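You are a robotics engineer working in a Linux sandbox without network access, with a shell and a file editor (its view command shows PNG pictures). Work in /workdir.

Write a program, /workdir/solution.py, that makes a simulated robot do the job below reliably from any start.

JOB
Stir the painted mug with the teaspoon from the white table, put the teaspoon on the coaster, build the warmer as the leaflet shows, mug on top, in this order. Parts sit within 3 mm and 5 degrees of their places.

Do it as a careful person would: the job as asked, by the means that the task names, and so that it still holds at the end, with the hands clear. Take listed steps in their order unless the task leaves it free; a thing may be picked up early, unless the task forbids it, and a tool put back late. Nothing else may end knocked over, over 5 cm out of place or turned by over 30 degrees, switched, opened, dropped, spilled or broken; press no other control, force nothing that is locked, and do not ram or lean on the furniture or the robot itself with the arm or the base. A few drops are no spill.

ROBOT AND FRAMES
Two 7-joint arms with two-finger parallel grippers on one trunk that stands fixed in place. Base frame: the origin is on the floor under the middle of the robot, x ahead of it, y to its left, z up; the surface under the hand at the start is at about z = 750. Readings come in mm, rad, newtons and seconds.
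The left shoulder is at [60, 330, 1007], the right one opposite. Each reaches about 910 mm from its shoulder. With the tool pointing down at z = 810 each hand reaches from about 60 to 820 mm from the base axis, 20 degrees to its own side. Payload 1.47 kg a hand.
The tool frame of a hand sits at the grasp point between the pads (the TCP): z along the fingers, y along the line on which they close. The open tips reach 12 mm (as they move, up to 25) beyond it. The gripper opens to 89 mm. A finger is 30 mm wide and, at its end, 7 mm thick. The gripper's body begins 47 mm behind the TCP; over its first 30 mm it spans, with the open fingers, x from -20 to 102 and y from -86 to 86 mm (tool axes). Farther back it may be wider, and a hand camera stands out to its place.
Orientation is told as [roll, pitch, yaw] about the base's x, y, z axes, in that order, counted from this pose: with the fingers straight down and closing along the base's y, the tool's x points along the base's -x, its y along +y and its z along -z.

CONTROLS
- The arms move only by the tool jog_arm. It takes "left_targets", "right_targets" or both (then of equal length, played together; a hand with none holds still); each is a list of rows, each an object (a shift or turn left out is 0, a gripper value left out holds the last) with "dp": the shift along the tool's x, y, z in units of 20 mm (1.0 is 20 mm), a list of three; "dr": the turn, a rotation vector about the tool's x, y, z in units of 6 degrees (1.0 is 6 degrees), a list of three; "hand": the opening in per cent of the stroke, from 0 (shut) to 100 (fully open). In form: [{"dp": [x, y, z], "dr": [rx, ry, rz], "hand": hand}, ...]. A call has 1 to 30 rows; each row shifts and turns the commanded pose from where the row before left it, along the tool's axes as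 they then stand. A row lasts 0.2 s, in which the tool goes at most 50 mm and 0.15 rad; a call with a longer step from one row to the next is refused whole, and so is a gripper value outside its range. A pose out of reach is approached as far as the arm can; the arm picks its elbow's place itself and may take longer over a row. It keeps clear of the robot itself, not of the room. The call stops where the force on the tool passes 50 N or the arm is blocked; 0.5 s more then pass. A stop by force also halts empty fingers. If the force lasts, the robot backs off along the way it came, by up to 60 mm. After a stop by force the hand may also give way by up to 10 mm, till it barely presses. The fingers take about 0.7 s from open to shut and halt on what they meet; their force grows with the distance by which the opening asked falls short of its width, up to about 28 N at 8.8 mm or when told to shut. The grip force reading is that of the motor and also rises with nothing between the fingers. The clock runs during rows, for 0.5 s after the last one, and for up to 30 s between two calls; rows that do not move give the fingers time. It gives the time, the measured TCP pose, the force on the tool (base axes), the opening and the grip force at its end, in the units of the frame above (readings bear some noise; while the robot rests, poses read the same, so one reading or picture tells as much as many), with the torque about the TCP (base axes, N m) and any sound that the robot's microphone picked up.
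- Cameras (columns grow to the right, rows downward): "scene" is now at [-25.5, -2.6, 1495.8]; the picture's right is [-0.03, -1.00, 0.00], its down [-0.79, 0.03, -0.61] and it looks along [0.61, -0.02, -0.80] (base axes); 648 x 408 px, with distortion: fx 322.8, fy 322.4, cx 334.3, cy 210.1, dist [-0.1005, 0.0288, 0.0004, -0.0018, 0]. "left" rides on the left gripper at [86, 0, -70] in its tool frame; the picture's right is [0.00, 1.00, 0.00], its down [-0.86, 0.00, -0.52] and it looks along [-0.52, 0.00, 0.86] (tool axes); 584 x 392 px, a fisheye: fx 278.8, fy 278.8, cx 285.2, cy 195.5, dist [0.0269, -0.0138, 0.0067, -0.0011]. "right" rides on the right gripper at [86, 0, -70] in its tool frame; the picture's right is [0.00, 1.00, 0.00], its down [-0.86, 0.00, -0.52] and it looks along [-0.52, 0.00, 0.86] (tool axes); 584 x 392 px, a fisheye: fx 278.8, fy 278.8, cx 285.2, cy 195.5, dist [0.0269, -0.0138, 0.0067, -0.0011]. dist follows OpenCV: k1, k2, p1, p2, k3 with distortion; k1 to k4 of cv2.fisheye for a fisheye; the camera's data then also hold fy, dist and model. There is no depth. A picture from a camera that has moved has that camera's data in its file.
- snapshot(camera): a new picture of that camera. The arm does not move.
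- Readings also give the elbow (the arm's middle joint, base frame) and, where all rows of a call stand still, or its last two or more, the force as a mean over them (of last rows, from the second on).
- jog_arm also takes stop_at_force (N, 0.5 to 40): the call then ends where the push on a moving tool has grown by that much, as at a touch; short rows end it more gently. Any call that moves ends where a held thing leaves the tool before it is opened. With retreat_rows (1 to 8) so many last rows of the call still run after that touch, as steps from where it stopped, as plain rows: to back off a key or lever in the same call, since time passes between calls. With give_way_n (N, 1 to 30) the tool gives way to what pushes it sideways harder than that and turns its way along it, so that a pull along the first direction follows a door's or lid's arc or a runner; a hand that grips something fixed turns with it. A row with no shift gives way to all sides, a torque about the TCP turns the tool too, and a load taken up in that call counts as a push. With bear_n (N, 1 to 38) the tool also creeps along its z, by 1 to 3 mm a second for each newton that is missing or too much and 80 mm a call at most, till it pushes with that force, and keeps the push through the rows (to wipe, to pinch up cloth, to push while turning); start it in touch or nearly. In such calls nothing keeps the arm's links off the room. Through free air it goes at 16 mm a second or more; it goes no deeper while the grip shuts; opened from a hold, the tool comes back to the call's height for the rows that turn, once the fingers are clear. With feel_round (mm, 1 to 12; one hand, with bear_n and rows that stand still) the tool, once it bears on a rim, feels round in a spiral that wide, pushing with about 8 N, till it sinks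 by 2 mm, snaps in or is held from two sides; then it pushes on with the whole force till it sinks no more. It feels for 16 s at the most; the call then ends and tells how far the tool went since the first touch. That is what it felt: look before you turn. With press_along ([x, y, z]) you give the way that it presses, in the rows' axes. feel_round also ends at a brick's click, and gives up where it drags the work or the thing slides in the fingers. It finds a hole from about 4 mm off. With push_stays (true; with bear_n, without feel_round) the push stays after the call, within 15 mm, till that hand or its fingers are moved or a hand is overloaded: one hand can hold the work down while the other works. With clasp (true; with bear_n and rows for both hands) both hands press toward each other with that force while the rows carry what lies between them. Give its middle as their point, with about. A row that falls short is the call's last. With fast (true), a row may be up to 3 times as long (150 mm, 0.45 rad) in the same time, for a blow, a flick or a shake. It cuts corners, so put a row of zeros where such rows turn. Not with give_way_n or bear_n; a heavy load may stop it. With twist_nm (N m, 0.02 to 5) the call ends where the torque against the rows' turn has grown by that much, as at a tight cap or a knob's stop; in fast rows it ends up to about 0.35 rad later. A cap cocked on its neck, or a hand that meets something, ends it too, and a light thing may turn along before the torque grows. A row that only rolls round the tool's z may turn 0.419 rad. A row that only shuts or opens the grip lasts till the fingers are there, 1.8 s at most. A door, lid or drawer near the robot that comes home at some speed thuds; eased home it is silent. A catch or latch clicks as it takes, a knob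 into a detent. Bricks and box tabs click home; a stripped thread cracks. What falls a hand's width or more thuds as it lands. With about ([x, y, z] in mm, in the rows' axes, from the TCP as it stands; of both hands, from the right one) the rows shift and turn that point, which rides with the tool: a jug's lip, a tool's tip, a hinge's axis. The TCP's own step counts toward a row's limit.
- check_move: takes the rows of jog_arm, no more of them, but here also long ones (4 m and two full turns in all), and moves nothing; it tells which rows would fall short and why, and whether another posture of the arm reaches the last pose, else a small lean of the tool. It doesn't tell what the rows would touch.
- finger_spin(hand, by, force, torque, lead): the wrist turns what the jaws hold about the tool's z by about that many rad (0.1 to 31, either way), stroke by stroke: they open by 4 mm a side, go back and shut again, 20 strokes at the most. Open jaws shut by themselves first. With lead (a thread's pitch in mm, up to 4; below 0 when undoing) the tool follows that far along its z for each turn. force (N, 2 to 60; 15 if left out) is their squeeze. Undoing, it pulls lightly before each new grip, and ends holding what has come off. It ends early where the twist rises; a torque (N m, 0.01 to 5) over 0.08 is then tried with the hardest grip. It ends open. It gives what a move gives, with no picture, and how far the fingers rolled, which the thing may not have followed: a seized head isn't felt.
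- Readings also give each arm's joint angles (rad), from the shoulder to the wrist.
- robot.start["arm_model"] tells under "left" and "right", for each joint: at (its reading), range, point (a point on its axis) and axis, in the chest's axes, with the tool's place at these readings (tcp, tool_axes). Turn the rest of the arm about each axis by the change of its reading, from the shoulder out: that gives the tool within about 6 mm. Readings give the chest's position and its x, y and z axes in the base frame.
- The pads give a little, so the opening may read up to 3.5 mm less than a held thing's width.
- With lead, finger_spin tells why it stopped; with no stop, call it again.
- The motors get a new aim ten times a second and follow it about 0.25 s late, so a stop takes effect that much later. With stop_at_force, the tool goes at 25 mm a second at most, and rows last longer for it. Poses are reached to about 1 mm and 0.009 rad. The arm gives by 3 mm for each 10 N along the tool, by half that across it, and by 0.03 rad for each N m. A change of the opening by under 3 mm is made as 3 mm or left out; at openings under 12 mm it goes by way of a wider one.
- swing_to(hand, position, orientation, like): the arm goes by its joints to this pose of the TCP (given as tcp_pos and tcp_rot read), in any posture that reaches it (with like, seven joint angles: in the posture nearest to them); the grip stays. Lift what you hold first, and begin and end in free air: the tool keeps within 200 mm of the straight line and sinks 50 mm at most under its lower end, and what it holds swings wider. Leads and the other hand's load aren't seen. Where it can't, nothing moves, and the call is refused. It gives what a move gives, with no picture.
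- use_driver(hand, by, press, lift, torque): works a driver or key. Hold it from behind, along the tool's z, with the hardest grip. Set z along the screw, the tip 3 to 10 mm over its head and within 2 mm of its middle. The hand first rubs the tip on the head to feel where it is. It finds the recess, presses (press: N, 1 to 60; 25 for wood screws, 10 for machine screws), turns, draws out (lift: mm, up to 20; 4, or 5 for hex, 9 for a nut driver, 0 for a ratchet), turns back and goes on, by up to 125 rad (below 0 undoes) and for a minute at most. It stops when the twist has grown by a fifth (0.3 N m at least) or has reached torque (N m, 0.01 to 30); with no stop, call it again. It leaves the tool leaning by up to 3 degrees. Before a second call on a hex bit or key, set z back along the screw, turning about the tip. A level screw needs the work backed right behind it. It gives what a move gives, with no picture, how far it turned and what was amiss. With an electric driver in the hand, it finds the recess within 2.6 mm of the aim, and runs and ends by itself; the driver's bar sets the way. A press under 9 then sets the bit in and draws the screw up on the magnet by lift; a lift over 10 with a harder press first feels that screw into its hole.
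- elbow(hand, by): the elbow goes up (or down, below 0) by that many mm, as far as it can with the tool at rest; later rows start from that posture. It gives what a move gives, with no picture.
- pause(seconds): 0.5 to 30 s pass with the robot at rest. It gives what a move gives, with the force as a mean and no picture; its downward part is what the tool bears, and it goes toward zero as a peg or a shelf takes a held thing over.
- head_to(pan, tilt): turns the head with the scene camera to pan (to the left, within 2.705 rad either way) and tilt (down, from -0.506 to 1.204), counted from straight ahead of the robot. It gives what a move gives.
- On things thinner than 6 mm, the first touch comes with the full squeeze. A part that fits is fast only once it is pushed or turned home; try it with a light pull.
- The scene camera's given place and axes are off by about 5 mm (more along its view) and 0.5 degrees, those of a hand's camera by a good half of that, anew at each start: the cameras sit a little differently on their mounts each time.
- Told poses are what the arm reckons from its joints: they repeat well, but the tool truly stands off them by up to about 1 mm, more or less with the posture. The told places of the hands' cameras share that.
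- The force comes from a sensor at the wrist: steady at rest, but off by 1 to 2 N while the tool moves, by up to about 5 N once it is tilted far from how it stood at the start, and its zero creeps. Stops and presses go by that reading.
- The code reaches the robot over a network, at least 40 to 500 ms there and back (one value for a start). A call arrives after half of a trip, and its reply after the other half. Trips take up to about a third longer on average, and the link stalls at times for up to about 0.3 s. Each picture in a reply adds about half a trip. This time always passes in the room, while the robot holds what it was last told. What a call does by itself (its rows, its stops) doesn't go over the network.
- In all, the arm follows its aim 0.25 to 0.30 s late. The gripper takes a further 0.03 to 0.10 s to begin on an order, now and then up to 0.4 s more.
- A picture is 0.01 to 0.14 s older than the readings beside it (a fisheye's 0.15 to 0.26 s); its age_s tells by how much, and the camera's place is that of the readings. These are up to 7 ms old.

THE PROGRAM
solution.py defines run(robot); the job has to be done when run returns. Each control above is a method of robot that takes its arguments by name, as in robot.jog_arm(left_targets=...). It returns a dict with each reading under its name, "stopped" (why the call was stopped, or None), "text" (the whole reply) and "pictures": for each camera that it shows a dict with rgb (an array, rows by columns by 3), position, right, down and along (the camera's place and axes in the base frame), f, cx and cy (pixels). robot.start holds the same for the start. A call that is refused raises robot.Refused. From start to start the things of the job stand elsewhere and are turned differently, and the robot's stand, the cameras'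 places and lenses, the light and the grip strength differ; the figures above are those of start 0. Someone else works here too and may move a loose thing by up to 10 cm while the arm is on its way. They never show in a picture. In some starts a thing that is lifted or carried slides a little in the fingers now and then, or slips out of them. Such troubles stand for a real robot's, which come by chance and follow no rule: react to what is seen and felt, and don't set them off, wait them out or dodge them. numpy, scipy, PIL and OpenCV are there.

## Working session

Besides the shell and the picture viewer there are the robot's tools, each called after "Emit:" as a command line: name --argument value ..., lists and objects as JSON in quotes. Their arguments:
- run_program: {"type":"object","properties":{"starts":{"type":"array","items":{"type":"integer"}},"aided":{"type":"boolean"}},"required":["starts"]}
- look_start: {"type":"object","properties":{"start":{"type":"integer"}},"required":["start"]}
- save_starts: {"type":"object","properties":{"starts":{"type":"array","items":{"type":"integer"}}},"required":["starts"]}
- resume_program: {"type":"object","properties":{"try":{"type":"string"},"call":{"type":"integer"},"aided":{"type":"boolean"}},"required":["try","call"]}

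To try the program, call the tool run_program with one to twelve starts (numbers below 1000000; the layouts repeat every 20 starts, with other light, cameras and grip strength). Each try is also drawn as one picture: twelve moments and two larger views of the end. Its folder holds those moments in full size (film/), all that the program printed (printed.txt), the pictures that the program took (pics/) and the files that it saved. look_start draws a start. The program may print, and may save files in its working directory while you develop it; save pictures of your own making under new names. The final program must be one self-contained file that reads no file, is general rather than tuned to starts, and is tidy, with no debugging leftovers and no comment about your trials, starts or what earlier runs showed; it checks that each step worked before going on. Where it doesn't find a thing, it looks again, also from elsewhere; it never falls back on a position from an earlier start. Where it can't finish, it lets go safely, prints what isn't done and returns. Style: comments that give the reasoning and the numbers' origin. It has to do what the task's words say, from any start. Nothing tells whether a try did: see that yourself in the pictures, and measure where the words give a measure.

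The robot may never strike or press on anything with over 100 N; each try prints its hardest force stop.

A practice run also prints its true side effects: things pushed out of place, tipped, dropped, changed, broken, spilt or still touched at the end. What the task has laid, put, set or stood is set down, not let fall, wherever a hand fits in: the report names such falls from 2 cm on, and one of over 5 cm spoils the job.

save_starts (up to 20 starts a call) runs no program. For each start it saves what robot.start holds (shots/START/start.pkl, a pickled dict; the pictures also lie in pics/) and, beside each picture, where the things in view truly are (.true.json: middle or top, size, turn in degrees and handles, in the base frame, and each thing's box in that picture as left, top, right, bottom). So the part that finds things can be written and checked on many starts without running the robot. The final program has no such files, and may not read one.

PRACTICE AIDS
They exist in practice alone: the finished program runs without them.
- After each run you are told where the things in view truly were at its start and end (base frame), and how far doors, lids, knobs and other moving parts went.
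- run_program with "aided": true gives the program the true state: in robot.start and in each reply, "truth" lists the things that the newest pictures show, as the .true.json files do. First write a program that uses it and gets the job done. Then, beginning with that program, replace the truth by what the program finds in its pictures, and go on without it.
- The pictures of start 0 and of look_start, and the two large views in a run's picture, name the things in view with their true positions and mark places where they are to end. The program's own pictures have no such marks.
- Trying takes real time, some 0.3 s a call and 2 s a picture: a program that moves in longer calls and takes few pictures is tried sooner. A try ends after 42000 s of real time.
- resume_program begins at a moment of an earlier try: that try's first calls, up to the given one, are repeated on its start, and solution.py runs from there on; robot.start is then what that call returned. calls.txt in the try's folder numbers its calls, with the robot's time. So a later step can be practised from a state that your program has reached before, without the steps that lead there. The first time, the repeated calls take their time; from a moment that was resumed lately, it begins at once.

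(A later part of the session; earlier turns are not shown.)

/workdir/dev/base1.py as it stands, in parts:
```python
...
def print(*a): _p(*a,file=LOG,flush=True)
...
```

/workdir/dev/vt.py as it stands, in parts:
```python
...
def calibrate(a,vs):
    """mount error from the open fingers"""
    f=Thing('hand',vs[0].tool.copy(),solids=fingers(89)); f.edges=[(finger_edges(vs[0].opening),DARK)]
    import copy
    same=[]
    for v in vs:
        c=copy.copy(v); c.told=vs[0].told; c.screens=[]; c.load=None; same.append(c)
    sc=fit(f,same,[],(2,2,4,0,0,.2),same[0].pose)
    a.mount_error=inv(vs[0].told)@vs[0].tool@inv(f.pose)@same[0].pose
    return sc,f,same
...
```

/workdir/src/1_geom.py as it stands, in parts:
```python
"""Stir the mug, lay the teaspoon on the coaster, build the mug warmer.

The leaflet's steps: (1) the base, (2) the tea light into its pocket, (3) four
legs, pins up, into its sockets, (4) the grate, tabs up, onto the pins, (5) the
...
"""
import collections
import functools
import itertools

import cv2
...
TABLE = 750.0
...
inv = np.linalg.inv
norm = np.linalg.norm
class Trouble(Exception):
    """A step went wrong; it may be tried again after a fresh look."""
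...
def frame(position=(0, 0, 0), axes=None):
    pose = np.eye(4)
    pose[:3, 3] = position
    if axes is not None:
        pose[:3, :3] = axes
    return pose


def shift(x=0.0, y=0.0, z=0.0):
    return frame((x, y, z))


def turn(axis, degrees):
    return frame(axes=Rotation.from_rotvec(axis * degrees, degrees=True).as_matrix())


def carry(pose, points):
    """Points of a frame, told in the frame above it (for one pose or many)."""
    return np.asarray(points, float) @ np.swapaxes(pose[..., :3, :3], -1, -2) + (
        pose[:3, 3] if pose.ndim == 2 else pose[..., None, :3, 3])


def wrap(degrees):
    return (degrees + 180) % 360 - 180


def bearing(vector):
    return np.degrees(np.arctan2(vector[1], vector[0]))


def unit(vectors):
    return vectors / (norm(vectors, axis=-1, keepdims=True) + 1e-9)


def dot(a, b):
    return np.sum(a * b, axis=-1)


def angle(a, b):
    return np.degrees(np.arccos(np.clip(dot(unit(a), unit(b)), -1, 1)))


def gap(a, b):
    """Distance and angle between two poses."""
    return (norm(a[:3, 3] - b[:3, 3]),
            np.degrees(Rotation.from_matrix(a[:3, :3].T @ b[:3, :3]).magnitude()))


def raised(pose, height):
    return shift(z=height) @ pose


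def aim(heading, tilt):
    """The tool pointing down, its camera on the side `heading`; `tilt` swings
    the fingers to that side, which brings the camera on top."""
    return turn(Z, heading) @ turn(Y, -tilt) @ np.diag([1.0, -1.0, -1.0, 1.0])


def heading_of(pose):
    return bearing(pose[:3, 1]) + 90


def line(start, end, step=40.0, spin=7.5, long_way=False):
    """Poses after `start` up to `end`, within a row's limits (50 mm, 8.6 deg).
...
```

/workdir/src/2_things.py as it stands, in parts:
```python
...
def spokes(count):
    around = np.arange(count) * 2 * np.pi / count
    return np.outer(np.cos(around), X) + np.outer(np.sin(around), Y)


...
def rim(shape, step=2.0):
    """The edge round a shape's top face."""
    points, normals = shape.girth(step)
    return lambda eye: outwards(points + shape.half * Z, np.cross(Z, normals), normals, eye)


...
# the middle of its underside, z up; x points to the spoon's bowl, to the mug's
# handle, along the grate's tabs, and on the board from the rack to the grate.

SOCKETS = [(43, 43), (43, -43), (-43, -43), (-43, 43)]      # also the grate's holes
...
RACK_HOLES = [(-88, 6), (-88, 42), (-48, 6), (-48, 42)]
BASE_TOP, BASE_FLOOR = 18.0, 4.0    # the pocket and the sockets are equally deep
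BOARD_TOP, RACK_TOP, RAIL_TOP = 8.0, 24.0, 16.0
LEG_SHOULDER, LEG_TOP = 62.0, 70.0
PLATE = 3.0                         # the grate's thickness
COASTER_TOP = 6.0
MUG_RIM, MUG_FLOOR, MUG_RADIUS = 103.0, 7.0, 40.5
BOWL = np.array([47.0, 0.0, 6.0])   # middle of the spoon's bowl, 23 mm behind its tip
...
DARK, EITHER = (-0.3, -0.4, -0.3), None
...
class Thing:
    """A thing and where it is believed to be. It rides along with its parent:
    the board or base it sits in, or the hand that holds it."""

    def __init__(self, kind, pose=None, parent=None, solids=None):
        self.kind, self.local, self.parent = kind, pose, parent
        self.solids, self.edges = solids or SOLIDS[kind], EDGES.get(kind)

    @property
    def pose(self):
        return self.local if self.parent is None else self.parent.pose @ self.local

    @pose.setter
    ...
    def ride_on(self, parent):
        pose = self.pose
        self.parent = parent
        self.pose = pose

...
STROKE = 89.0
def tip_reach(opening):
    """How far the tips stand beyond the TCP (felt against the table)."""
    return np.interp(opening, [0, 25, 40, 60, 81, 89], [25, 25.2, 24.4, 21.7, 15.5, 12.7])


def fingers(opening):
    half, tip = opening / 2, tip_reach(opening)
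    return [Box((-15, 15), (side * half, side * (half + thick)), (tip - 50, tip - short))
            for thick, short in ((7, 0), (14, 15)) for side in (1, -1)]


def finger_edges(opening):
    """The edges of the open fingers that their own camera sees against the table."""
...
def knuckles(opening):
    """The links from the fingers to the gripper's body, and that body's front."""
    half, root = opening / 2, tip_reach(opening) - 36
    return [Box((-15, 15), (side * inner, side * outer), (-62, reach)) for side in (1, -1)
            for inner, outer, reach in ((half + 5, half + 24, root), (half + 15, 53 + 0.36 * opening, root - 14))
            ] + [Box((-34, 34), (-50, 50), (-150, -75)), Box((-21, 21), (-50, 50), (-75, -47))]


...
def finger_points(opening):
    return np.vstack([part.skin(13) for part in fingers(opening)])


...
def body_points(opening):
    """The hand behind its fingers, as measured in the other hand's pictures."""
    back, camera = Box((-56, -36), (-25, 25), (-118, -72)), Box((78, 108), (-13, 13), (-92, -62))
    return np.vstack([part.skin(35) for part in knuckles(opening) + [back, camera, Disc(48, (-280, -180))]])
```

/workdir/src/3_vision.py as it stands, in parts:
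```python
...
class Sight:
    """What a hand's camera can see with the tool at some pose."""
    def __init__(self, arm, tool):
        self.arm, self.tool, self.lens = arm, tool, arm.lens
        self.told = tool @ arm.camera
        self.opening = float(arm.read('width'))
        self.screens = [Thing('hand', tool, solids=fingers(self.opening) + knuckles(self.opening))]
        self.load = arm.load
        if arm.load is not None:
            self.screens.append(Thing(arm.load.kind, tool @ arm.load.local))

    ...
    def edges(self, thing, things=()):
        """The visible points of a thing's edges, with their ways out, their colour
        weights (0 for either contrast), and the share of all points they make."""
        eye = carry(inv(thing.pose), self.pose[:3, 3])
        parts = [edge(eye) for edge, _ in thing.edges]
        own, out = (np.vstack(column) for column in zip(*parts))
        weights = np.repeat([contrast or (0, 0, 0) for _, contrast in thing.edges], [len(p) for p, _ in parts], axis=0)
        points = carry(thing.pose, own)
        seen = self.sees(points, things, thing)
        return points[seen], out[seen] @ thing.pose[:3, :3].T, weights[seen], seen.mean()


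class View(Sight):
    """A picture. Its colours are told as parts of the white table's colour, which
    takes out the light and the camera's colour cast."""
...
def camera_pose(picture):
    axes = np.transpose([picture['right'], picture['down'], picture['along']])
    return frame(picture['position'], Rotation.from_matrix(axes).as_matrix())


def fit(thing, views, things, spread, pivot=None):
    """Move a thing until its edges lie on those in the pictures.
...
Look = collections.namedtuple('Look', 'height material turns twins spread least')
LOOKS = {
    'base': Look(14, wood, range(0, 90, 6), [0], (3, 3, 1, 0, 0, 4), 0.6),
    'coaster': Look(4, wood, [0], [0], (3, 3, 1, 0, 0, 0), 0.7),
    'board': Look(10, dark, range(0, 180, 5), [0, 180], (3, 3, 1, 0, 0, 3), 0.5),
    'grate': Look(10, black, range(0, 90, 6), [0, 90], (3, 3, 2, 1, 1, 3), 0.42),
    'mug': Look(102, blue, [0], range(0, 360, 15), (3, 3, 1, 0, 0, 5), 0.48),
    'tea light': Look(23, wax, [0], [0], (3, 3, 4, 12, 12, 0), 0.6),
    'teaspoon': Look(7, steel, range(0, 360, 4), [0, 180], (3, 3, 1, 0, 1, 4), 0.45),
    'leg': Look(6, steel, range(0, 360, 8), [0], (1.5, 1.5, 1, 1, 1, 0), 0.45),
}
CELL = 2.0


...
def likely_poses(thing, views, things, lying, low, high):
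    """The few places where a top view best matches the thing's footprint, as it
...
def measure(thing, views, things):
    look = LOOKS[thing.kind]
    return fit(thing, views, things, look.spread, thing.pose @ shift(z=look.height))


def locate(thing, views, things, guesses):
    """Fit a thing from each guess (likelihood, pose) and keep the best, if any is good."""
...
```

```bash
cd /workdir && cat > src/4_arm.py <<'E'


# ---------------------------------------------------------------------- arms

FINGERS_DOWN = np.diag([-1.0, 1.0, -1.0])   # the tool's axes at roll = pitch = yaw = 0
PROHIBITIVE = 100.0

# How a kind of thing is handled: the opening to come with and the one to ask for;
# the range in which the opening reads while it is held; how deep it goes into its
# seat; how far above the seat it may be let go; and the push that seats it.
Handling = collections.namedtuple('Handling', 'wide shut least most depth loose push')
HANDLING = {
    'teaspoon': Handling(28, 0, 1.0, 13, 0, 14, 1.5),
    'tea light': Handling(52, 31, 34, 41, 14, 11.5, 4),     # half the full squeeze, for its thin cup
    'leg': Handling(25, 0, 9, 15, 14, 6, 8),
    'grate': Handling(18, 0, 1.2, 6, 8, 4, 4),
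    'mug': Handling(STROKE, 0, 72, 85, 0, 12, 4),
}


def over(value, easy, limit):
    """A cost that is 0 up to `easy`, 1 at `limit`, and prohibitive past it."""
    part = np.maximum((value - easy) / (limit - easy), 0)
    return part ** 2 + PROHIBITIVE * (part > 1) * part


class Arm:
    """One arm. Rows count from the commanded pose, so that is kept here."""

    def __init__(self, robot, side):
        self.robot, self.side, self.reply = robot, side, robot.start
        self.command = self.pose
        self.load = None
        self.balked = []        # poses that it failed to reach
        self.lens = robot.start['pictures'][side]
        self.camera, self.mount_error = inv(self.pose) @ camera_pose(self.lens), np.eye(4)
        self.out = 1 if side == 'left' else -1
        self.shoulder = np.array([60.0, 330.0 * self.out, 1007.0])
        # Far enough to the side for the other arm to have the whole table.
        self.rest = shift(330, 640 * self.out, 1080) @ aim(20 * self.out, 0)

    def call(self, control, **arguments):
        try:
            return getattr(self.robot, control)(**arguments)
        except self.robot.Refused as refusal:
            raise Trouble(f'{control} was refused: {refusal}') from refusal

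    def read(self, name):
        return np.array(self.reply[f'{self.side}_{name}'], float)

    @property
    def pose(self):
        return frame(self.read('tcp_pos'), Rotation.from_euler('xyz', self.read('tcp_rot')).as_matrix() @ FINGERS_DOWN)

    @property
    def width(self):
        return float(self.read('width'))

    @property
    def holds_drink(self):
        return self.load is not None and self.load.kind == 'mug'

    @property
    def bulk(self):
        """Points on the hand and its load, in the tool's frame."""
        load = [] if self.load is None else [carry(self.load.local, self.load.skin)]
        return np.vstack([finger_points(round(self.width)), body_points(round(self.width))] + load)

    def posture(self, poses):
        """The wrist's place and a cost for each pose, with the elbow up.

        From arm_model: upper arm 297.7, forearm 351.2 with its axis 12.7 deg
        below that line; the wrist is 247 behind the TCP and 76 off the tool's
        axis. Costly are a stretched or folded arm, the last joint's stop (175
        deg), a wrist near the trunk, and a straight wrist, near which joints
        5 and 7 wind up."""
        along = poses[:, :3, 2]
        flange = poses[:, :3, 3] - 247 * along - self.shoulder
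        forearm = unit(flange * (1, 1, 0))
        for _ in range(6):
            outward = unit(forearm - dot(forearm, along)[:, None] * along)
            wrist = flange - 76 * outward
            span = norm(wrist, axis=1)
            level = unit(wrist * (1, 1, 0))
            bend = np.arccos(np.clip((span ** 2 + 351.2 ** 2 - 297.7 ** 2) / (2 * 351.2 * span), -1, 1))
            slope = (np.arcsin(wrist[:, 2] / span) - bend - np.radians(12.7))[:, None]
            forearm = np.cos(slope) * level + np.sin(slope) * Z
        joint5 = angle(np.cross(forearm, along), np.cross(Z, level))
        joint6 = angle(forearm, along)
        joint7 = angle(outward, poses[:, :3, 0])
        cost = over(joint6, 135, 160) + 3 * (over(span, 570, 640) + over(-span, -330, -240) + over(joint5, 70, 125)
                                             + over(-joint6, -35, -15) + over(joint7, 135, 167)
                                             + over(-wrist[:, 0], -200, -110))
        for pose in self.balked:
            cost += 30 * np.exp(-(unlikeness(poses, pose) / 100) ** 2)
        return wrist + self.shoulder, cost

    def rows(self, poses, **more):
        steps = [inv(before) @ after for before, after in zip([self.command] + poses, poses)]
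        return {f'{self.side}_targets': [
            {'dp': (step[:3, 3] / 20).tolist(),
             'dr': (Rotation.from_matrix(step[:3, :3]).as_rotvec(degrees=True) / 6).tolist(), **more} for step in steps]}

    def can_follow(self, poses):
        every = max(3, len(poses) // 25 + 1)
        with contextlib.suppress(Trouble):
            return 'fall short' not in self.call('check_move', **self.rows(poses[::-every][::-1]))['text']
        return False

    def is_at(self, pose):
        distance, turned = gap(pose, self.pose)
        return distance < 2.5 and turned < 1.5

    def jog(self, poses, touch=None, **more):
        """One call of jog_arm. Tells whether it ended at a touch."""
        start, options = self.command, {} if touch is None else {'stop_at_force': touch}
        self.reply = self.call('jog_arm', **self.rows(poses, **more), **options)
        self.command, stopped = poses[-1], self.reply['stopped']
        if stopped:
            # The command now lies on the way, as far along as the tool got.
            way = np.array([pose for a, b in zip([start] + poses, poses) for pose in [a] + line(a, b, 0.2, 0.2)])
            nearest = way[unlikeness(way, self.pose).argmin()]
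            self.command = nearest if self.is_at(nearest) else self.pose
        self.check_load()
        if stopped and touch is None:
            raise Trouble(f'the {self.side} arm was stopped: {stopped}')
        return bool(stopped)

    def follow(self, poses, touch=None, again=True):
        """Go through the poses; with `touch`, only until the force has grown by
        that much. Tells whether it ended at such a touch."""
        for first in range(0, len(poses), 30):
            part = poses[first:first + 30]
            if self.jog(part, touch):
                return True
            if not self.is_at(part[-1]):
                self.jog(part[-1:] * 4)     # it may merely lag
            if not self.is_at(part[-1]):
                self.command = self.pose    # as the robot does when it falls short
                if not again:
                    self.balked.append(poses[-1])
                    raise Trouble(f'the {self.side} arm fell short')
                # An elbow that has drifted aside runs joints into their stops.
                self.reply = self.call('elbow', hand=self.side, by=300)
                rest = poses[first + unlikeness(np.array(part), self.command).argmin():]
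                return self.follow(line(self.command, rest[0], 10, 4) + rest, touch, False)
        return False

    def move(self, pose, step=10.0, touch=None, wait=0):
        return self.follow(line(self.command, pose, step) + [pose] * wait, touch)

    def rise(self, height, **how):
        return self.move(raised(self.command, height), **how)

    def set_opening(self, opening):
        self.jog([self.command], hand=100 * min(opening, STROKE) / STROKE)

    def swing(self, pose):
        """Go by the joints; if it can, into the posture that `posture` reckons with."""
        target = {'hand': self.side, 'position': pose[:3, 3].tolist(),
                  'orientation': Rotation.from_matrix(pose[:3, :3] @ FINGERS_DOWN).as_euler('xyz').tolist()}
        towards = -self.out * np.radians(bearing(pose[:3, 3] - self.shoulder))
        try:
            self.reply = self.call('swing_to', like=[towards, 0, 0, 1.9, 0, 1.2, 0], **target)
        except Trouble:
            self.reply = self.call('swing_to', **target)
        self.command = pose if self.is_at(pose) else self.pose
        self.check_load()

    def check_load(self):
        """Shut jaws that have closed further have lost what they held."""
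        if self.load is not None and self.width < HANDLING[self.load.kind].least:
            thing, self.load = self.load, None
            thing.ride_on(None)
            raise Trouble(f'the {thing.kind} slipped out of the fingers')

    def let_go(self, support=None):
        if self.load is not None:
            self.load.ride_on(support)
        self.load = None
        self.set_opening(self.width + 14)

    def look(self):
        return View(self, self.call('snapshot', camera=self.side)['pictures'][self.side])

    def calibrate(self, views):
        """Find how the camera sits on its mount, from where it sees the open fingers."""
        hand = Thing('hand', np.eye(4), solids=fingers(STROKE))
        hand.edges = [(finger_edges(self.width), DARK)]
        views = [copy.copy(view) for view in views]
        for view in views:      # as if the tool stood at the origin
            view.told, view.screens = self.camera, []
        fit(hand, views, [], (2, 2, 4, 0, 0, 0.2), self.camera)
        self.mount_error = inv(self.camera) @ inv(hand.pose) @ views[0].pose
E
cat > src/5_plan.py <<'E'


# ------------------------------------------------------------------ planning

HEADINGS = range(0, 360, 15)


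def pinch(x, y, floor, heading, tilt, width):
    """A grip on something low: the tips' lowest corner stays at `floor`, and the
    part of the pads that reaches deepest comes over (x, y)."""
    tip = tip_reach(width)
    tool = aim(heading, tilt)
    pad = carry(tool, (-np.clip(tilt / 2.5, -11, 11), 0, tip - 3))
    lowest = carry(tool, [(-15, 0, tip), (15, 0, tip)])[:, 2].min()
    return shift(x - pad[0], y - pad[1], floor - lowest) @ tool


def grips_for(thing):
    """Ways to hold a thing: (the tool's pose in the thing's frame, a cost).
    Leaning the hand adds up to 150 mm of reach, but upright is preferred."""
    leans = [(tilt, (tilt / 40) ** 2) for tilt in (0, 12, 24, 36, 48)]
    if thing.kind == 'teaspoon':
        # By the handle's edges. Its end lies too flat for the pads, which stop short
        # of the tips; from 38 mm behind the middle on it is 4 to 9 mm off the table.
        return [(pinch(-23 - min(tilt, 24) / 4, 0, 0.5, heading, tilt * way, 8), cost)
                for heading, way in ((0, 1), (180, -1)) for tilt, cost in leans]
    if thing.kind == 'tea light':
        # By its upper part, which stands out of the pocket when it is let go.
        return [(pinch(0, 0, 7, heading, tilt, 38), cost) for heading in HEADINGS for tilt, cost in leans]
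    if thing.kind == 'grate':
        return [(pinch(0, y, PLATE + 1.5, heading, tilt, 3), cost)
                for y in (53.5, -53.5) for heading in (0, 180) for tilt, cost in leans]
    if thing.kind == 'mug':
        # Across the body, above the drink's weight, and clear of the handle.
        return [(shift(z=MUG_RIM - 22) @ aim(heading, tilt), cost + abs(wrap(heading)) / 180)
                for heading in HEADINGS if abs(abs(wrap(heading)) - 90) >= 45 for tilt, cost in leans[:4]]
    return [(shift(z=47) @ aim(heading, tilt) @ shift(z=-8), cost) for heading in HEADINGS for tilt, cost in leans]


class Goal:
    """Where a thing may be brought: poses in the frame of a support. The hand
    and its load are meant to come near the things named for them."""

    def __init__(self, support, seats, near_hand=(), near_load=()):
        self.support, self.seats = support, np.array(seats)
        self.near_hand, self.near_load = list(near_hand), list(near_hand) + list(near_load) + [support]


class Room:
    """What the hands have to keep clear of, and the poses and moves that do so."""

    def __init__(self, things, arms):
        self.things, self.arms = things, arms
        self.area = ConvexHull([(x, y) for x in (-100, 300) for y in (-780, 780)])

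    def claim(self, thing):
        """Widen the work area, which spans from the robot to the job's things."""
        self.area = ConvexHull(np.vstack([self.area.points[self.area.vertices], carry(thing.pose, thing.skin)[:, :2]]))

    def surroundings(self, poses, points):
        """Clearance from what stands round the work area. The jars and the leaflet
        (265 high, leaning back) are taken as one steep bank all round it."""
        spots, fence = carry(poses, points), self.area.equations
        outside, height = (spots[..., :2] @ fence[:, :2].T + fence[:, 2]).max(-1), spots[..., 2] - TABLE
        return np.maximum(12 + height / 4 - outside, height - 275).min(-1)

    def clearance(self, poses, points, skip=()):
        spots = carry(poses, points)
        return np.min([thing.distance(spots).min(-1) for thing in self.things
                       if thing not in skip and not isinstance(thing.parent, Arm)], axis=0)

    def cost(self, arm, poses, opening, skip):
        """How awkward it is to come down to each pose from above."""
        wrists, cost = arm.posture(poses)
        cost = np.maximum(cost, arm.posture(raised(poses, 90))[1])
        able = cost < PROHIBITIVE
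        if able.any():
            poses, body = poses[able], body_points(opening)
            joints = np.array([frame(wrist) for wrist in wrists[able]])
            room = np.minimum.reduce([self.clearance(poses, body, skip), self.surroundings(poses, body),
                                      self.clearance(joints, [(0, 0, 0)]) - 60,
                                      carry(poses, body)[..., 2].min(1) - TABLE])
            cost[able] += 6 * over(-room, -28, -3)
            cost[able] += 6 * over(-self.clearance(poses, finger_points(opening), skip), -10, -0.5)
        return cost

    def goal_costs(self, arm, thing, grips, goal):
        """The cost of each grip (rows) with each of the goal's seats (columns)."""
        poses = goal.support.pose @ goal.seats
        tools = (poses[None] @ grips[:, None]).reshape(-1, 4, 4)
        _, first, same = np.unique(tools.reshape(-1, 16).round(2) + 0.0, axis=0, return_index=True, return_inverse=True)
        cost = self.cost(arm, tools[first], HANDLING[thing.kind].wide, [thing] + goal.near_hand)[same.ravel()]
        room = self.clearance(poses, thing.skin, [thing] + goal.near_load)
        return cost.reshape(len(grips), -1) + np.clip(1 - room / 25, 0, 2) ** 2

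    def plan(self, thing, goals):
        """The best arm and grip to take a thing and bring it to all goals."""
        grips, liking = map(np.array, zip(*grips_for(thing)))
        costs = np.array([liking + self.cost(arm, thing.pose @ grips, HANDLING[thing.kind].wide, [thing])
                          + sum(self.goal_costs(arm, thing, grips, goal).min(1) for goal in goals) for arm in self.arms])
        if costs.min() > PROHIBITIVE:
            raise Trouble(f'no hand has the reach and the room for the {thing.kind}')
        arm, grip = np.unravel_index(costs.argmin(), costs.shape)
        return self.arms[arm], grips[grip]

    def best_seat(self, arm, goal):
        return goal.seats[self.goal_costs(arm, arm.load, inv(arm.load.local)[None], goal).argmin()]

    def vantage(self, arm, thing, near, views):
        """A pose with a free, close view of a thing: in easy reach, little out of
        the way to the pose `near`, and away from where `views` were taken."""
        if arm.holds_drink:
            axes = [turn(Z, heading) @ frame(axes=near[:3, :3]) for heading in HEADINGS]
        else:
            axes = [aim(heading_of(near) + heading, tilt) for heading in HEADINGS for tilt in (0, 12, 24, 36, 48)]
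        # Just over the fingers' tips, the camera looks along (-0.28, 0, 0.96) of the tool.
        aims = [arm.camera[:3, 3] + distance * np.array(ray) for distance in (190, 240, 300)
                for ray in ((-0.28, 0, 0.96), (0, 0, 1))]
        spot = carry(thing.pose, LOOKS[thing.kind].height * Z)
        poses = np.array([frame(spot) @ tool @ frame(-point) for tool in axes for point in aims])
        cost = arm.posture(poses)[1] + unlikeness(poses, near) / 60
        for view in views:
            cost += 10 * np.exp(-(unlikeness(poses @ arm.camera, view.pose) / 150) ** 2)
        cost += 3 * over(-self.clearance(poses, arm.bulk), -45, -20) + over(-self.surroundings(poses, arm.bulk), -20, 0)
        cost += over(-carry(poses, arm.bulk)[..., 2].min(1), -TABLE - 45, -TABLE - 25)
        return poses[min(cost.argsort()[:30], key=lambda i: cost[i] - 8 * Sight(arm, poses[i]).share(thing, self.things))]

    def routes(self, arm, end):
        """Ways to `end` that rise just as far as needed, cross over and come down:
        either way round, straight or by an easy pose in front of the shoulder."""
        start, bulk = arm.command, arm.bulk
        step, spin = (12, 4) if arm.holds_drink else (30, 7.5) if arm.load is None else (25, 7)
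        outward = unit((start[:3, 3] + end[:3, 3] - 2 * arm.shoulder) * (1, 1, 0))
        easy = frame(arm.shoulder * (1, 1, 0) + 540 * outward + Z * max(start[2, 3], end[2, 3])) @ (
            turn(Z, bearing(outward) - heading_of(start)) @ frame(axes=start[:3, :3]) if arm.holds_drink
            else aim(bearing(outward), 0))
        for stops in ([start, end], [start, easy, end]):
            for long_ways in itertools.product([False, True], repeat=len(stops) - 1):
                for height in np.arange(TABLE + 25, TABLE + 300, 15):
                    high = [at_least(stop, bulk, height) for stop in stops]
                    across = np.array(high[:1] + [pose for a, b, long_way in zip(high, high[1:], long_ways)
                                                  for pose in line(a, b, step, spin, long_way)])
                    if self.surroundings(across, bulk).min() > 0 and self.clearance(across, bulk).min() > 20:
                        break
                yield line(start, high[0], step) + list(across[1:]) + line(high[-1], end, step / 2)

    def travel(self, arm, end):
        """Go to a pose in free air, with the other arm out of the way."""
        if end is not arm.rest:
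            for other in self.arms:
                if other is not arm:
                    self.travel(other, other.rest)
        if arm.is_at(end):
            return
        awkward = []
        for way in self.routes(arm, end):
            cost = arm.posture(np.array(way))[1].max() + len(way) / 30
            if cost > 5:
                awkward.append((cost, way))
            elif arm.can_follow(way):
                arm.follow(way + [end])
                return
        for _, way in sorted(awkward, key=lambda route: route[0]):
            if arm.can_follow(way):
                arm.follow(way + [end])
                return
        arm.balked.append(end)
        if arm.holds_drink:
            raise Trouble('there is no level way for the mug')
        # swing_to may sink by 50 mm and swings wide, so it is done high up.
        arm.move(at_least(arm.command, arm.bulk, TABLE + 260), 25)
        arm.swing(at_least(end, arm.bulk, TABLE + 260))
        arm.move(end, 20, wait=1)

    def withdraw(self, arm):
        """Raise an empty hand until it has the room to open fully, and open it."""
        poses, wide = np.array([raised(arm.command, up) for up in range(20, 200, 10)]), finger_points(STROKE)
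        arm.move(poses[np.argmax(self.clearance(poses, np.vstack([arm.bulk, wide, body_points(STROKE)])) > 15)])
        arm.set_opening(STROKE)
E
cat > src/6_job.py <<'E'


# ----------------------------------------------------------------------- job

# Places, headings and tilts from which the left hand's camera sees the table, for a
# first and a second round; the right hand's are their mirror images.
SURVEYS = [[(450, 330, 1080, -25, 40), (450, 0, 1080, -20, 40), (600, 150, 1020, -80, 25)],
           [(450, 480, 1060, 10, 30), (330, 150, 1060, -40, 10), (560, 60, 1060, -10, 35)]]
WHOLE_TABLE = np.array([220, -700]), np.array([900, 600])

# The bowl, 28 mm wide, then keeps 5 mm from the mug's wall. The powder's lumps are
# gone after about 30 turns and the colour is even after 50.
STIR_RADIUS, STIR_TURNS = 18.0, 55

# A leg finds its socket from 1 mm off, which is about how well the hand can aim.
# Shifts for one try after another; the aim is least sure along the camera's view.
PECKS = [(0, 0), (0, 0), (-1.2, 0), (1.2, 0), (0, 1.2), (0, -1.2), (-1.5, 1.2), (1.5, -1.2), (-1.5, -1.2), (1.5, 1.2),
         (-2.6, 0), (2.6, 0)]


def has_moved(thing, was):
    distance, turned = gap(was, thing.pose)
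    return distance > 6 or turned > 8


class Job:
    def __init__(self, robot):
        self.arms = [Arm(robot, 'left'), Arm(robot, 'right')]
        self.on_table = [Thing(kind) for kind in ('mug', 'base', 'coaster', 'board', 'tea light', 'teaspoon')]
        self.mug, self.base, self.coaster, self.board, self.light, self.spoon = self.on_table
        self.legs = [Thing('leg', shift(x, y, BOARD_TOP), self.board) for x, y in RACK_HOLES]
        self.grate = Thing('grate', shift(45, 0, RAIL_TOP), self.board)
        self.things = self.on_table + self.legs + [self.grate]
        self.room = Room(self.things, self.arms)
        # The spoon stirs with its bowl just under the surface and the fingers over the rim.
        self.dip = Goal(self.mug, [shift(z=MUG_FLOOR + 50) @ turn(Z, heading) @ turn(Y, 90 - lean) @ frame(-BOWL)
                                   for heading in HEADINGS for lean in (0, 10)])
        # It is longer than the coaster is wide: 6 mm back, its bowl rests well inside the edge.
        self.lay = Goal(self.coaster, [turn(Z, heading) @ shift(-6, 0, COASTER_TOP) for heading in HEADINGS],
                        [self.coaster])
        self.turns = 0
        self.taken_at = None

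    # -- finding

    def find(self, thing, views, corners=None):
        """Update a thing's pose from the views. A part is looked for at its seat, a loose
        thing also between two corners, or as far round as someone may have moved it."""
        guesses = [(1.0, thing.pose)]
        if thing.parent is None:
            corners = corners or (thing.place[:2] - 220, thing.place[:2] + 220)
            for lying in LYING.get(thing.kind, [np.eye(4)]):
                guesses += likely_poses(thing, views, self.things, turn(Z, bearing(thing.pose[:3, 0])) @ lying, *corners)
        else:
            self.find(thing.parent, views)
        found = locate(thing, views, self.things, guesses)
        if found:
            self.room.claim(thing)
        return found

    def survey(self, missing, views=()):
        """Look over the whole table with both hands."""
        views = list(views)
        for stations in SURVEYS:
            for arm in self.arms:
                for x, y, z, heading, tilt in stations:
                    self.room.travel(arm, shift(x, y * arm.out, z) @ aim(heading * arm.out, tilt))
                    views.append(arm.look())
                arm.calibrate(views[-len(stations):])
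            missing = [thing for thing in missing if not self.find(thing, views, WHOLE_TABLE)]
            if not missing:
                return
        raise Trouble(f'the {missing[0].kind} is nowhere to be seen')

    def inspect(self, arm, thing, near):
        """Measure a thing from close by; if it isn't seen, look from elsewhere."""
        views = []
        for _ in range(3):
            self.room.travel(arm, self.room.vantage(arm, thing, near, views))
            views.append(arm.look())
            check_grip(views[-1])
            if self.find(thing, views):
                return views
        if arm.load is not None:
            raise Trouble(f'the {thing.kind} is not where it was')
        thing.ride_on(None)
        if not self.find(thing, views):
            self.survey([thing], views)
        return views

    def last_look(self, arm, thing, views):
        """Just before the hand goes down: the thing must still be there."""
        view, was = arm.look(), thing.pose
        check_grip(view)
        if view.share(thing, self.things) > 0.3:
            if not locate(thing, [view], self.things, [(1.0, was)]) or has_moved(thing, was):
                raise Trouble(f'the {thing.kind} has been moved')
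            measure(thing, views + [view], self.things)

    # -- handling

    def take(self, thing, goals):
        """Pick a thing up so that it can go to all goals. Returns the arm that holds it."""
        if isinstance(thing.parent, Arm):
            return thing.parent
        how = HANDLING[thing.kind]
        for _ in range(3):
            (arm, grip), was = self.room.plan(thing, goals), thing.pose
            views = self.inspect(arm, thing, was @ grip)
            if not has_moved(thing, was):
                break
        arm.set_opening(how.wide)
        top = carry(thing.pose, thing.skin)[:, 2].max()
        self.room.travel(arm, at_least(thing.pose @ grip, finger_points(how.wide), top + 8))
        self.last_look(arm, thing, views)
        tool = thing.pose @ grip
        arm.move(at_least(tool, finger_points(how.wide), top + 4))
        if thing.kind == 'teaspoon':
            # The handle is too low to be aimed at; the tips feel for the table beside it.
            if not arm.move(raised(tool, 4), 4, touch=3):
                arm.move(raised(tool, -5), 1, touch=3)
            arm.rise(0.3)
        else:
            arm.move(tool, 5, touch=4, wait=1)
        if gap(arm.pose, tool)[0] > 6:
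            raise Trouble(f'the fingers met something on their way to the {thing.kind}')
        held = inv(arm.pose) @ thing.pose @ grip
        arm.set_opening(how.shut)
        if not how.least < arm.width < how.most:
            raise Trouble(f'the fingers missed the {thing.kind}')
        # The pads centre and align it; only its offset along them remains.
        arm.load, thing.parent, thing.local = thing, arm, frame(held[:3, 3] * (1, 0, 1)) @ inv(grip)
        self.taken_at = arm.command
        arm.rise(22, step=5)
        return arm

    def bring(self, arm, goal, height):
        """Carry the load to that height over the best of a goal's seats, which is returned."""
        def tool():
            return goal.support.pose @ self.room.best_seat(arm, goal) @ inv(arm.load.local)

        views = self.inspect(arm, goal.support, tool())
        self.room.travel(arm, raised(tool(), height))
        return self.room.best_seat(arm, goal), views

    def put(self, arm, goal):
        """Lower the load into a seat, and let go only once it has gone down."""
        thing, how = arm.load, HANDLING[arm.load.kind]
        seat, views = self.bring(arm, goal, how.depth + 25)
        for peck in PECKS:
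            self.last_look(arm, goal.support, views)
            views = []      # a try may nudge the support
            tool = goal.support.pose @ seat @ inv(thing.local)
            tool = frame(carry(turn(Z, heading_of(tool)), (*peck, 0))) @ tool
            end = raised(tool, -3)
            if thing.kind == 'tea light':   # the fingers can't follow it into the pocket
                end = at_least(end, finger_points(arm.width), goal.support.place[2] + BASE_TOP + 1.5)
            if not arm.move(raised(tool, how.depth + 4), 5, touch=how.push, wait=1):
                arm.move(end, 1.5, touch=how.push)
            if arm.pose[2, 3] - tool[2, 3] < how.loose:
                arm.let_go(goal.support)
                thing.local = seat
                self.room.withdraw(arm)
                return seat
            arm.rise(max(6, tool[2, 3] + how.depth + 6 - arm.pose[2, 3]), step=4, wait=1)
        raise Trouble(f'the {thing.kind} does not go down into its place')

    def place(self, thing, goal, leeway):
        """Put a thing in its place, and see that it sits there within `leeway` (mm, degrees)."""
        arm = self.take(thing, [goal])
        seat = self.put(arm, goal)
        self.inspect(arm, thing, arm.command)
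        if np.greater(gap(goal.support.pose @ seat, thing.pose), leeway).any():
            raise Trouble(f'the {thing.kind} does not sit right')

    # -- the steps

    def stir(self):
        arm = self.take(self.spoon, [self.dip, self.lay])
        seat, views = self.bring(arm, self.dip, 95)     # the spoon's tip is then 25 mm over the rim
        self.last_look(arm, self.mug, views)
        tool = self.mug.pose @ seat @ inv(self.spoon.local)
        arm.move(raised(tool, 90))
        if arm.move(tool, 5, touch=4):
            raise Trouble('the teaspoon met something on its way into the mug')
        circle = [frame(STIR_RADIUS * spoke) @ tool for spoke in spokes(6)]
        for _ in range(max(STIR_TURNS - self.turns, 15) // 5):
            arm.jog(circle * 5)
            self.turns += 5
        arm.move(tool, wait=2)
        arm.rise(50, wait=10)       # out of the drink but still in the mug, to drip off
        if not is_even(self.inspect(arm, self.mug, arm.command)[-1], self.mug):
            raise Trouble('the drink is not mixed yet')

    def set_leg(self):
        """Work towards the arm, so that the legs already set are not in its way."""
        waiting = [leg for leg in self.legs if leg not in self.seated]
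        arm = self.room.plan(waiting[0], [Goal(self.base, [shift(z=BASE_TOP) @ turn(Z, h) for h in HEADINGS])])[0]

    def steps(self):
        def any_turn(x, y):
            return [shift(x, y, BASE_FLOOR) @ turn(Z, heading) for heading in HEADINGS]

        yield lambda: self.survey(self.on_table)
        yield self.stir
        yield lambda: self.place(self.spoon, self.lay, (12, 180))
        yield lambda: self.place(self.light, Goal(self.base, any_turn(0, 0), [self.base]), (5, 12))
        # Near legs go to far sockets first, so that the others are not in the hand's way.
        arm, _ = self.room.plan(self.legs[0], [Goal(self.base, any_turn(0, 0), [self.light])])
        legs = sorted(self.legs, key=lambda leg: norm(leg.place - arm.shoulder))
        sockets = sorted(SOCKETS, key=lambda socket: -norm(carry(self.base.pose, (*socket, 0)) - arm.shoulder))
        for leg, socket in zip(legs, sockets):
            yield functools.partial(self.place, leg, Goal(self.base, any_turn(*socket)), (4, 6))
        on_pins = [shift(z=BASE_FLOOR + LEG_SHOULDER) @ turn(Z, heading) for heading in (0, 90, 180, 270)]
        yield lambda: self.place(self.grate, Goal(self.base, on_pins, [], self.legs), (3.5, 4))
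        on_grate = [shift(z=PLATE) @ turn(Z, heading) for heading in (0, 180)]
        yield lambda: self.place(self.mug, Goal(self.grate, on_grate, [], self.legs), (2.5, 4))

    def persist(self, step):
        """Do a step; after a trouble, draw back and go at it again."""
        for tries_left in reversed(range(5)):
            try:
                return step()
            except Trouble as trouble:
                if not tries_left:
                    raise
                print(f'{trouble}; trying again')
            for arm in self.arms:
                if arm.load is None and arm.width < STROKE - 3:
                    arm.let_go()
                    self.room.withdraw(arm)

    def clear_hands(self):
        """Set down what is still held, if possible where it came from, and draw back."""
        for arm in self.arms:
            if arm.load is not None:
                with contextlib.suppress(Trouble):
                    self.room.travel(arm, raised(self.taken_at, 30))
                with contextlib.suppress(Trouble):
                    arm.rise(TABLE - 3 - carry(arm.command, arm.bulk)[:, 2].min(), step=3, touch=4)
            with contextlib.suppress(Trouble):
                if arm.width < STROKE - 3:
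                    arm.let_go()
                    self.room.withdraw(arm)
                self.room.travel(arm, arm.rest)


def run(robot):
    job = Job(robot)
    to_do = ['finding the things', 'stirring', 'the teaspoon on the coaster', 'the tea light',
             'leg 1', 'leg 2', 'leg 3', 'leg 4', 'the grate', 'the mug on top']
    try:
        for step in job.steps():
            job.persist(step)
            del to_do[0]
    except Trouble as trouble:
        print(f'Stopped: {trouble}. Not done: {", ".join(to_do)}.')
    finally:
        job.clear_hands()
E
python3 - <<'E'
import re
s=open('src/6_job.py').read()
i=s.index("    def set_leg"); j=s.index("    def steps")
open('src/6_job.py','w').write(s[:i]+s[j:])
s=open('src/1_geom.py').read()
s=s.replace("import collections\n","import collections\nimport contextlib\nimport copy\n")
s=s.replace('''def raised(pose, height):
    return shift(z=height) @ pose
''','''def unlikeness(poses, pose):
    """One measure for both, for many poses: a degree counts like 3 mm."""
    return norm((poses - pose) * (120, 120, 120, 1), axis=(1, 2))


def raised(pose, height):
    return shift(z=height) @ pose


def at_least(pose, points, height):
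    """The pose, raised if need be until none of its points is under a height."""
    return raised(pose, max(0, height - carry(pose, points)[:, 2].min()))
''')
open('src/1_geom.py','w').write(s)
s=open('src/2_things.py').read()
s=s.replace('''    the board or base it sits in, or the hand that holds it."""

    def __init__(self, kind, pose=None,''','''    the board or base it sits in, or the hand that holds it. Until it has been
    seen it is kept under the floor, out of everything's way."""

    def __init__(self, kind, pose=shift(z=-1000),''')
open('src/2_things.py','w').write(s)
s=open('src/3_vision.py').read()
s=s.replace('''        self.opening = float(arm.read('width'))
        self.screens = [Thing('hand', tool, solids=fingers(self.opening) + knuckles(self.opening))]''','''        self.screens = [Thing('hand', tool, solids=fingers(arm.width) + knuckles(arm.width))]''')
s=s.replace('''        return points[seen], out[seen] @ thing.pose[:3, :3].T, weights[seen], seen.mean()
''','''        return points[seen], out[seen] @ thing.pose[:3, :3].T, weights[seen], seen.mean()

    def share(self, thing, things):
        return self.edges(thing, things)[3]
''')
s=s.replace("'base': Look(14, wood, range(0, 90, 6)","'base': Look(14, wood, range(-42, 48, 6)")
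s=s.replace("CELL = 2.0\n",'''# How things may lie, if not just upright on the table.
LYING = {
    'tea light': [shift(z=7)],      # on the table, on the board or across its edge
    'grate': [shift(z=4), shift(z=RAIL_TOP)],
    'leg': [shift(z=height + 6) @ turn(Y, 90) @ shift(z=-35) for height in (0, BOARD_TOP, BASE_TOP)],
}
CELL = 2.0
''')
s+='''

def check_grip(view):
    """See whether the load has slid in the fingers: mostly down, or about the line
    on which they close. Small changes are left to the grip, which knows better."""
    thing = view.load
    if thing is not None:
        was, pivot = thing.pose, frame(view.tool[:3, 3]) @ turn(Z, heading_of(view.tool))
        kept = fit(thing, [view], [], (0.5, 0.3, 0.5, 0.3, 0.3, 0.2), pivot)
        thing.pose = was
        slid = fit(thing, [view], [], (0.5, 0.3, 7, 1, 2, 0.3), pivot)
        if slid < kept + 0.1 or norm(carry(thing.pose, thing.skin) - carry(was, thing.skin), axis=1).max() < 3:
            thing.pose = was


def is_even(view, mug):
    """Whether the drink has one colour: unmixed powder floats as a brown patch."""
    return True
'''
open('src/3_vision.py','w').write(s)
s=open('dev/vt.py').read()
s=s.replace("vs[0].opening","a.width")
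open('dev/vt.py','w').write(s)
E
```

```text
(no output)
```

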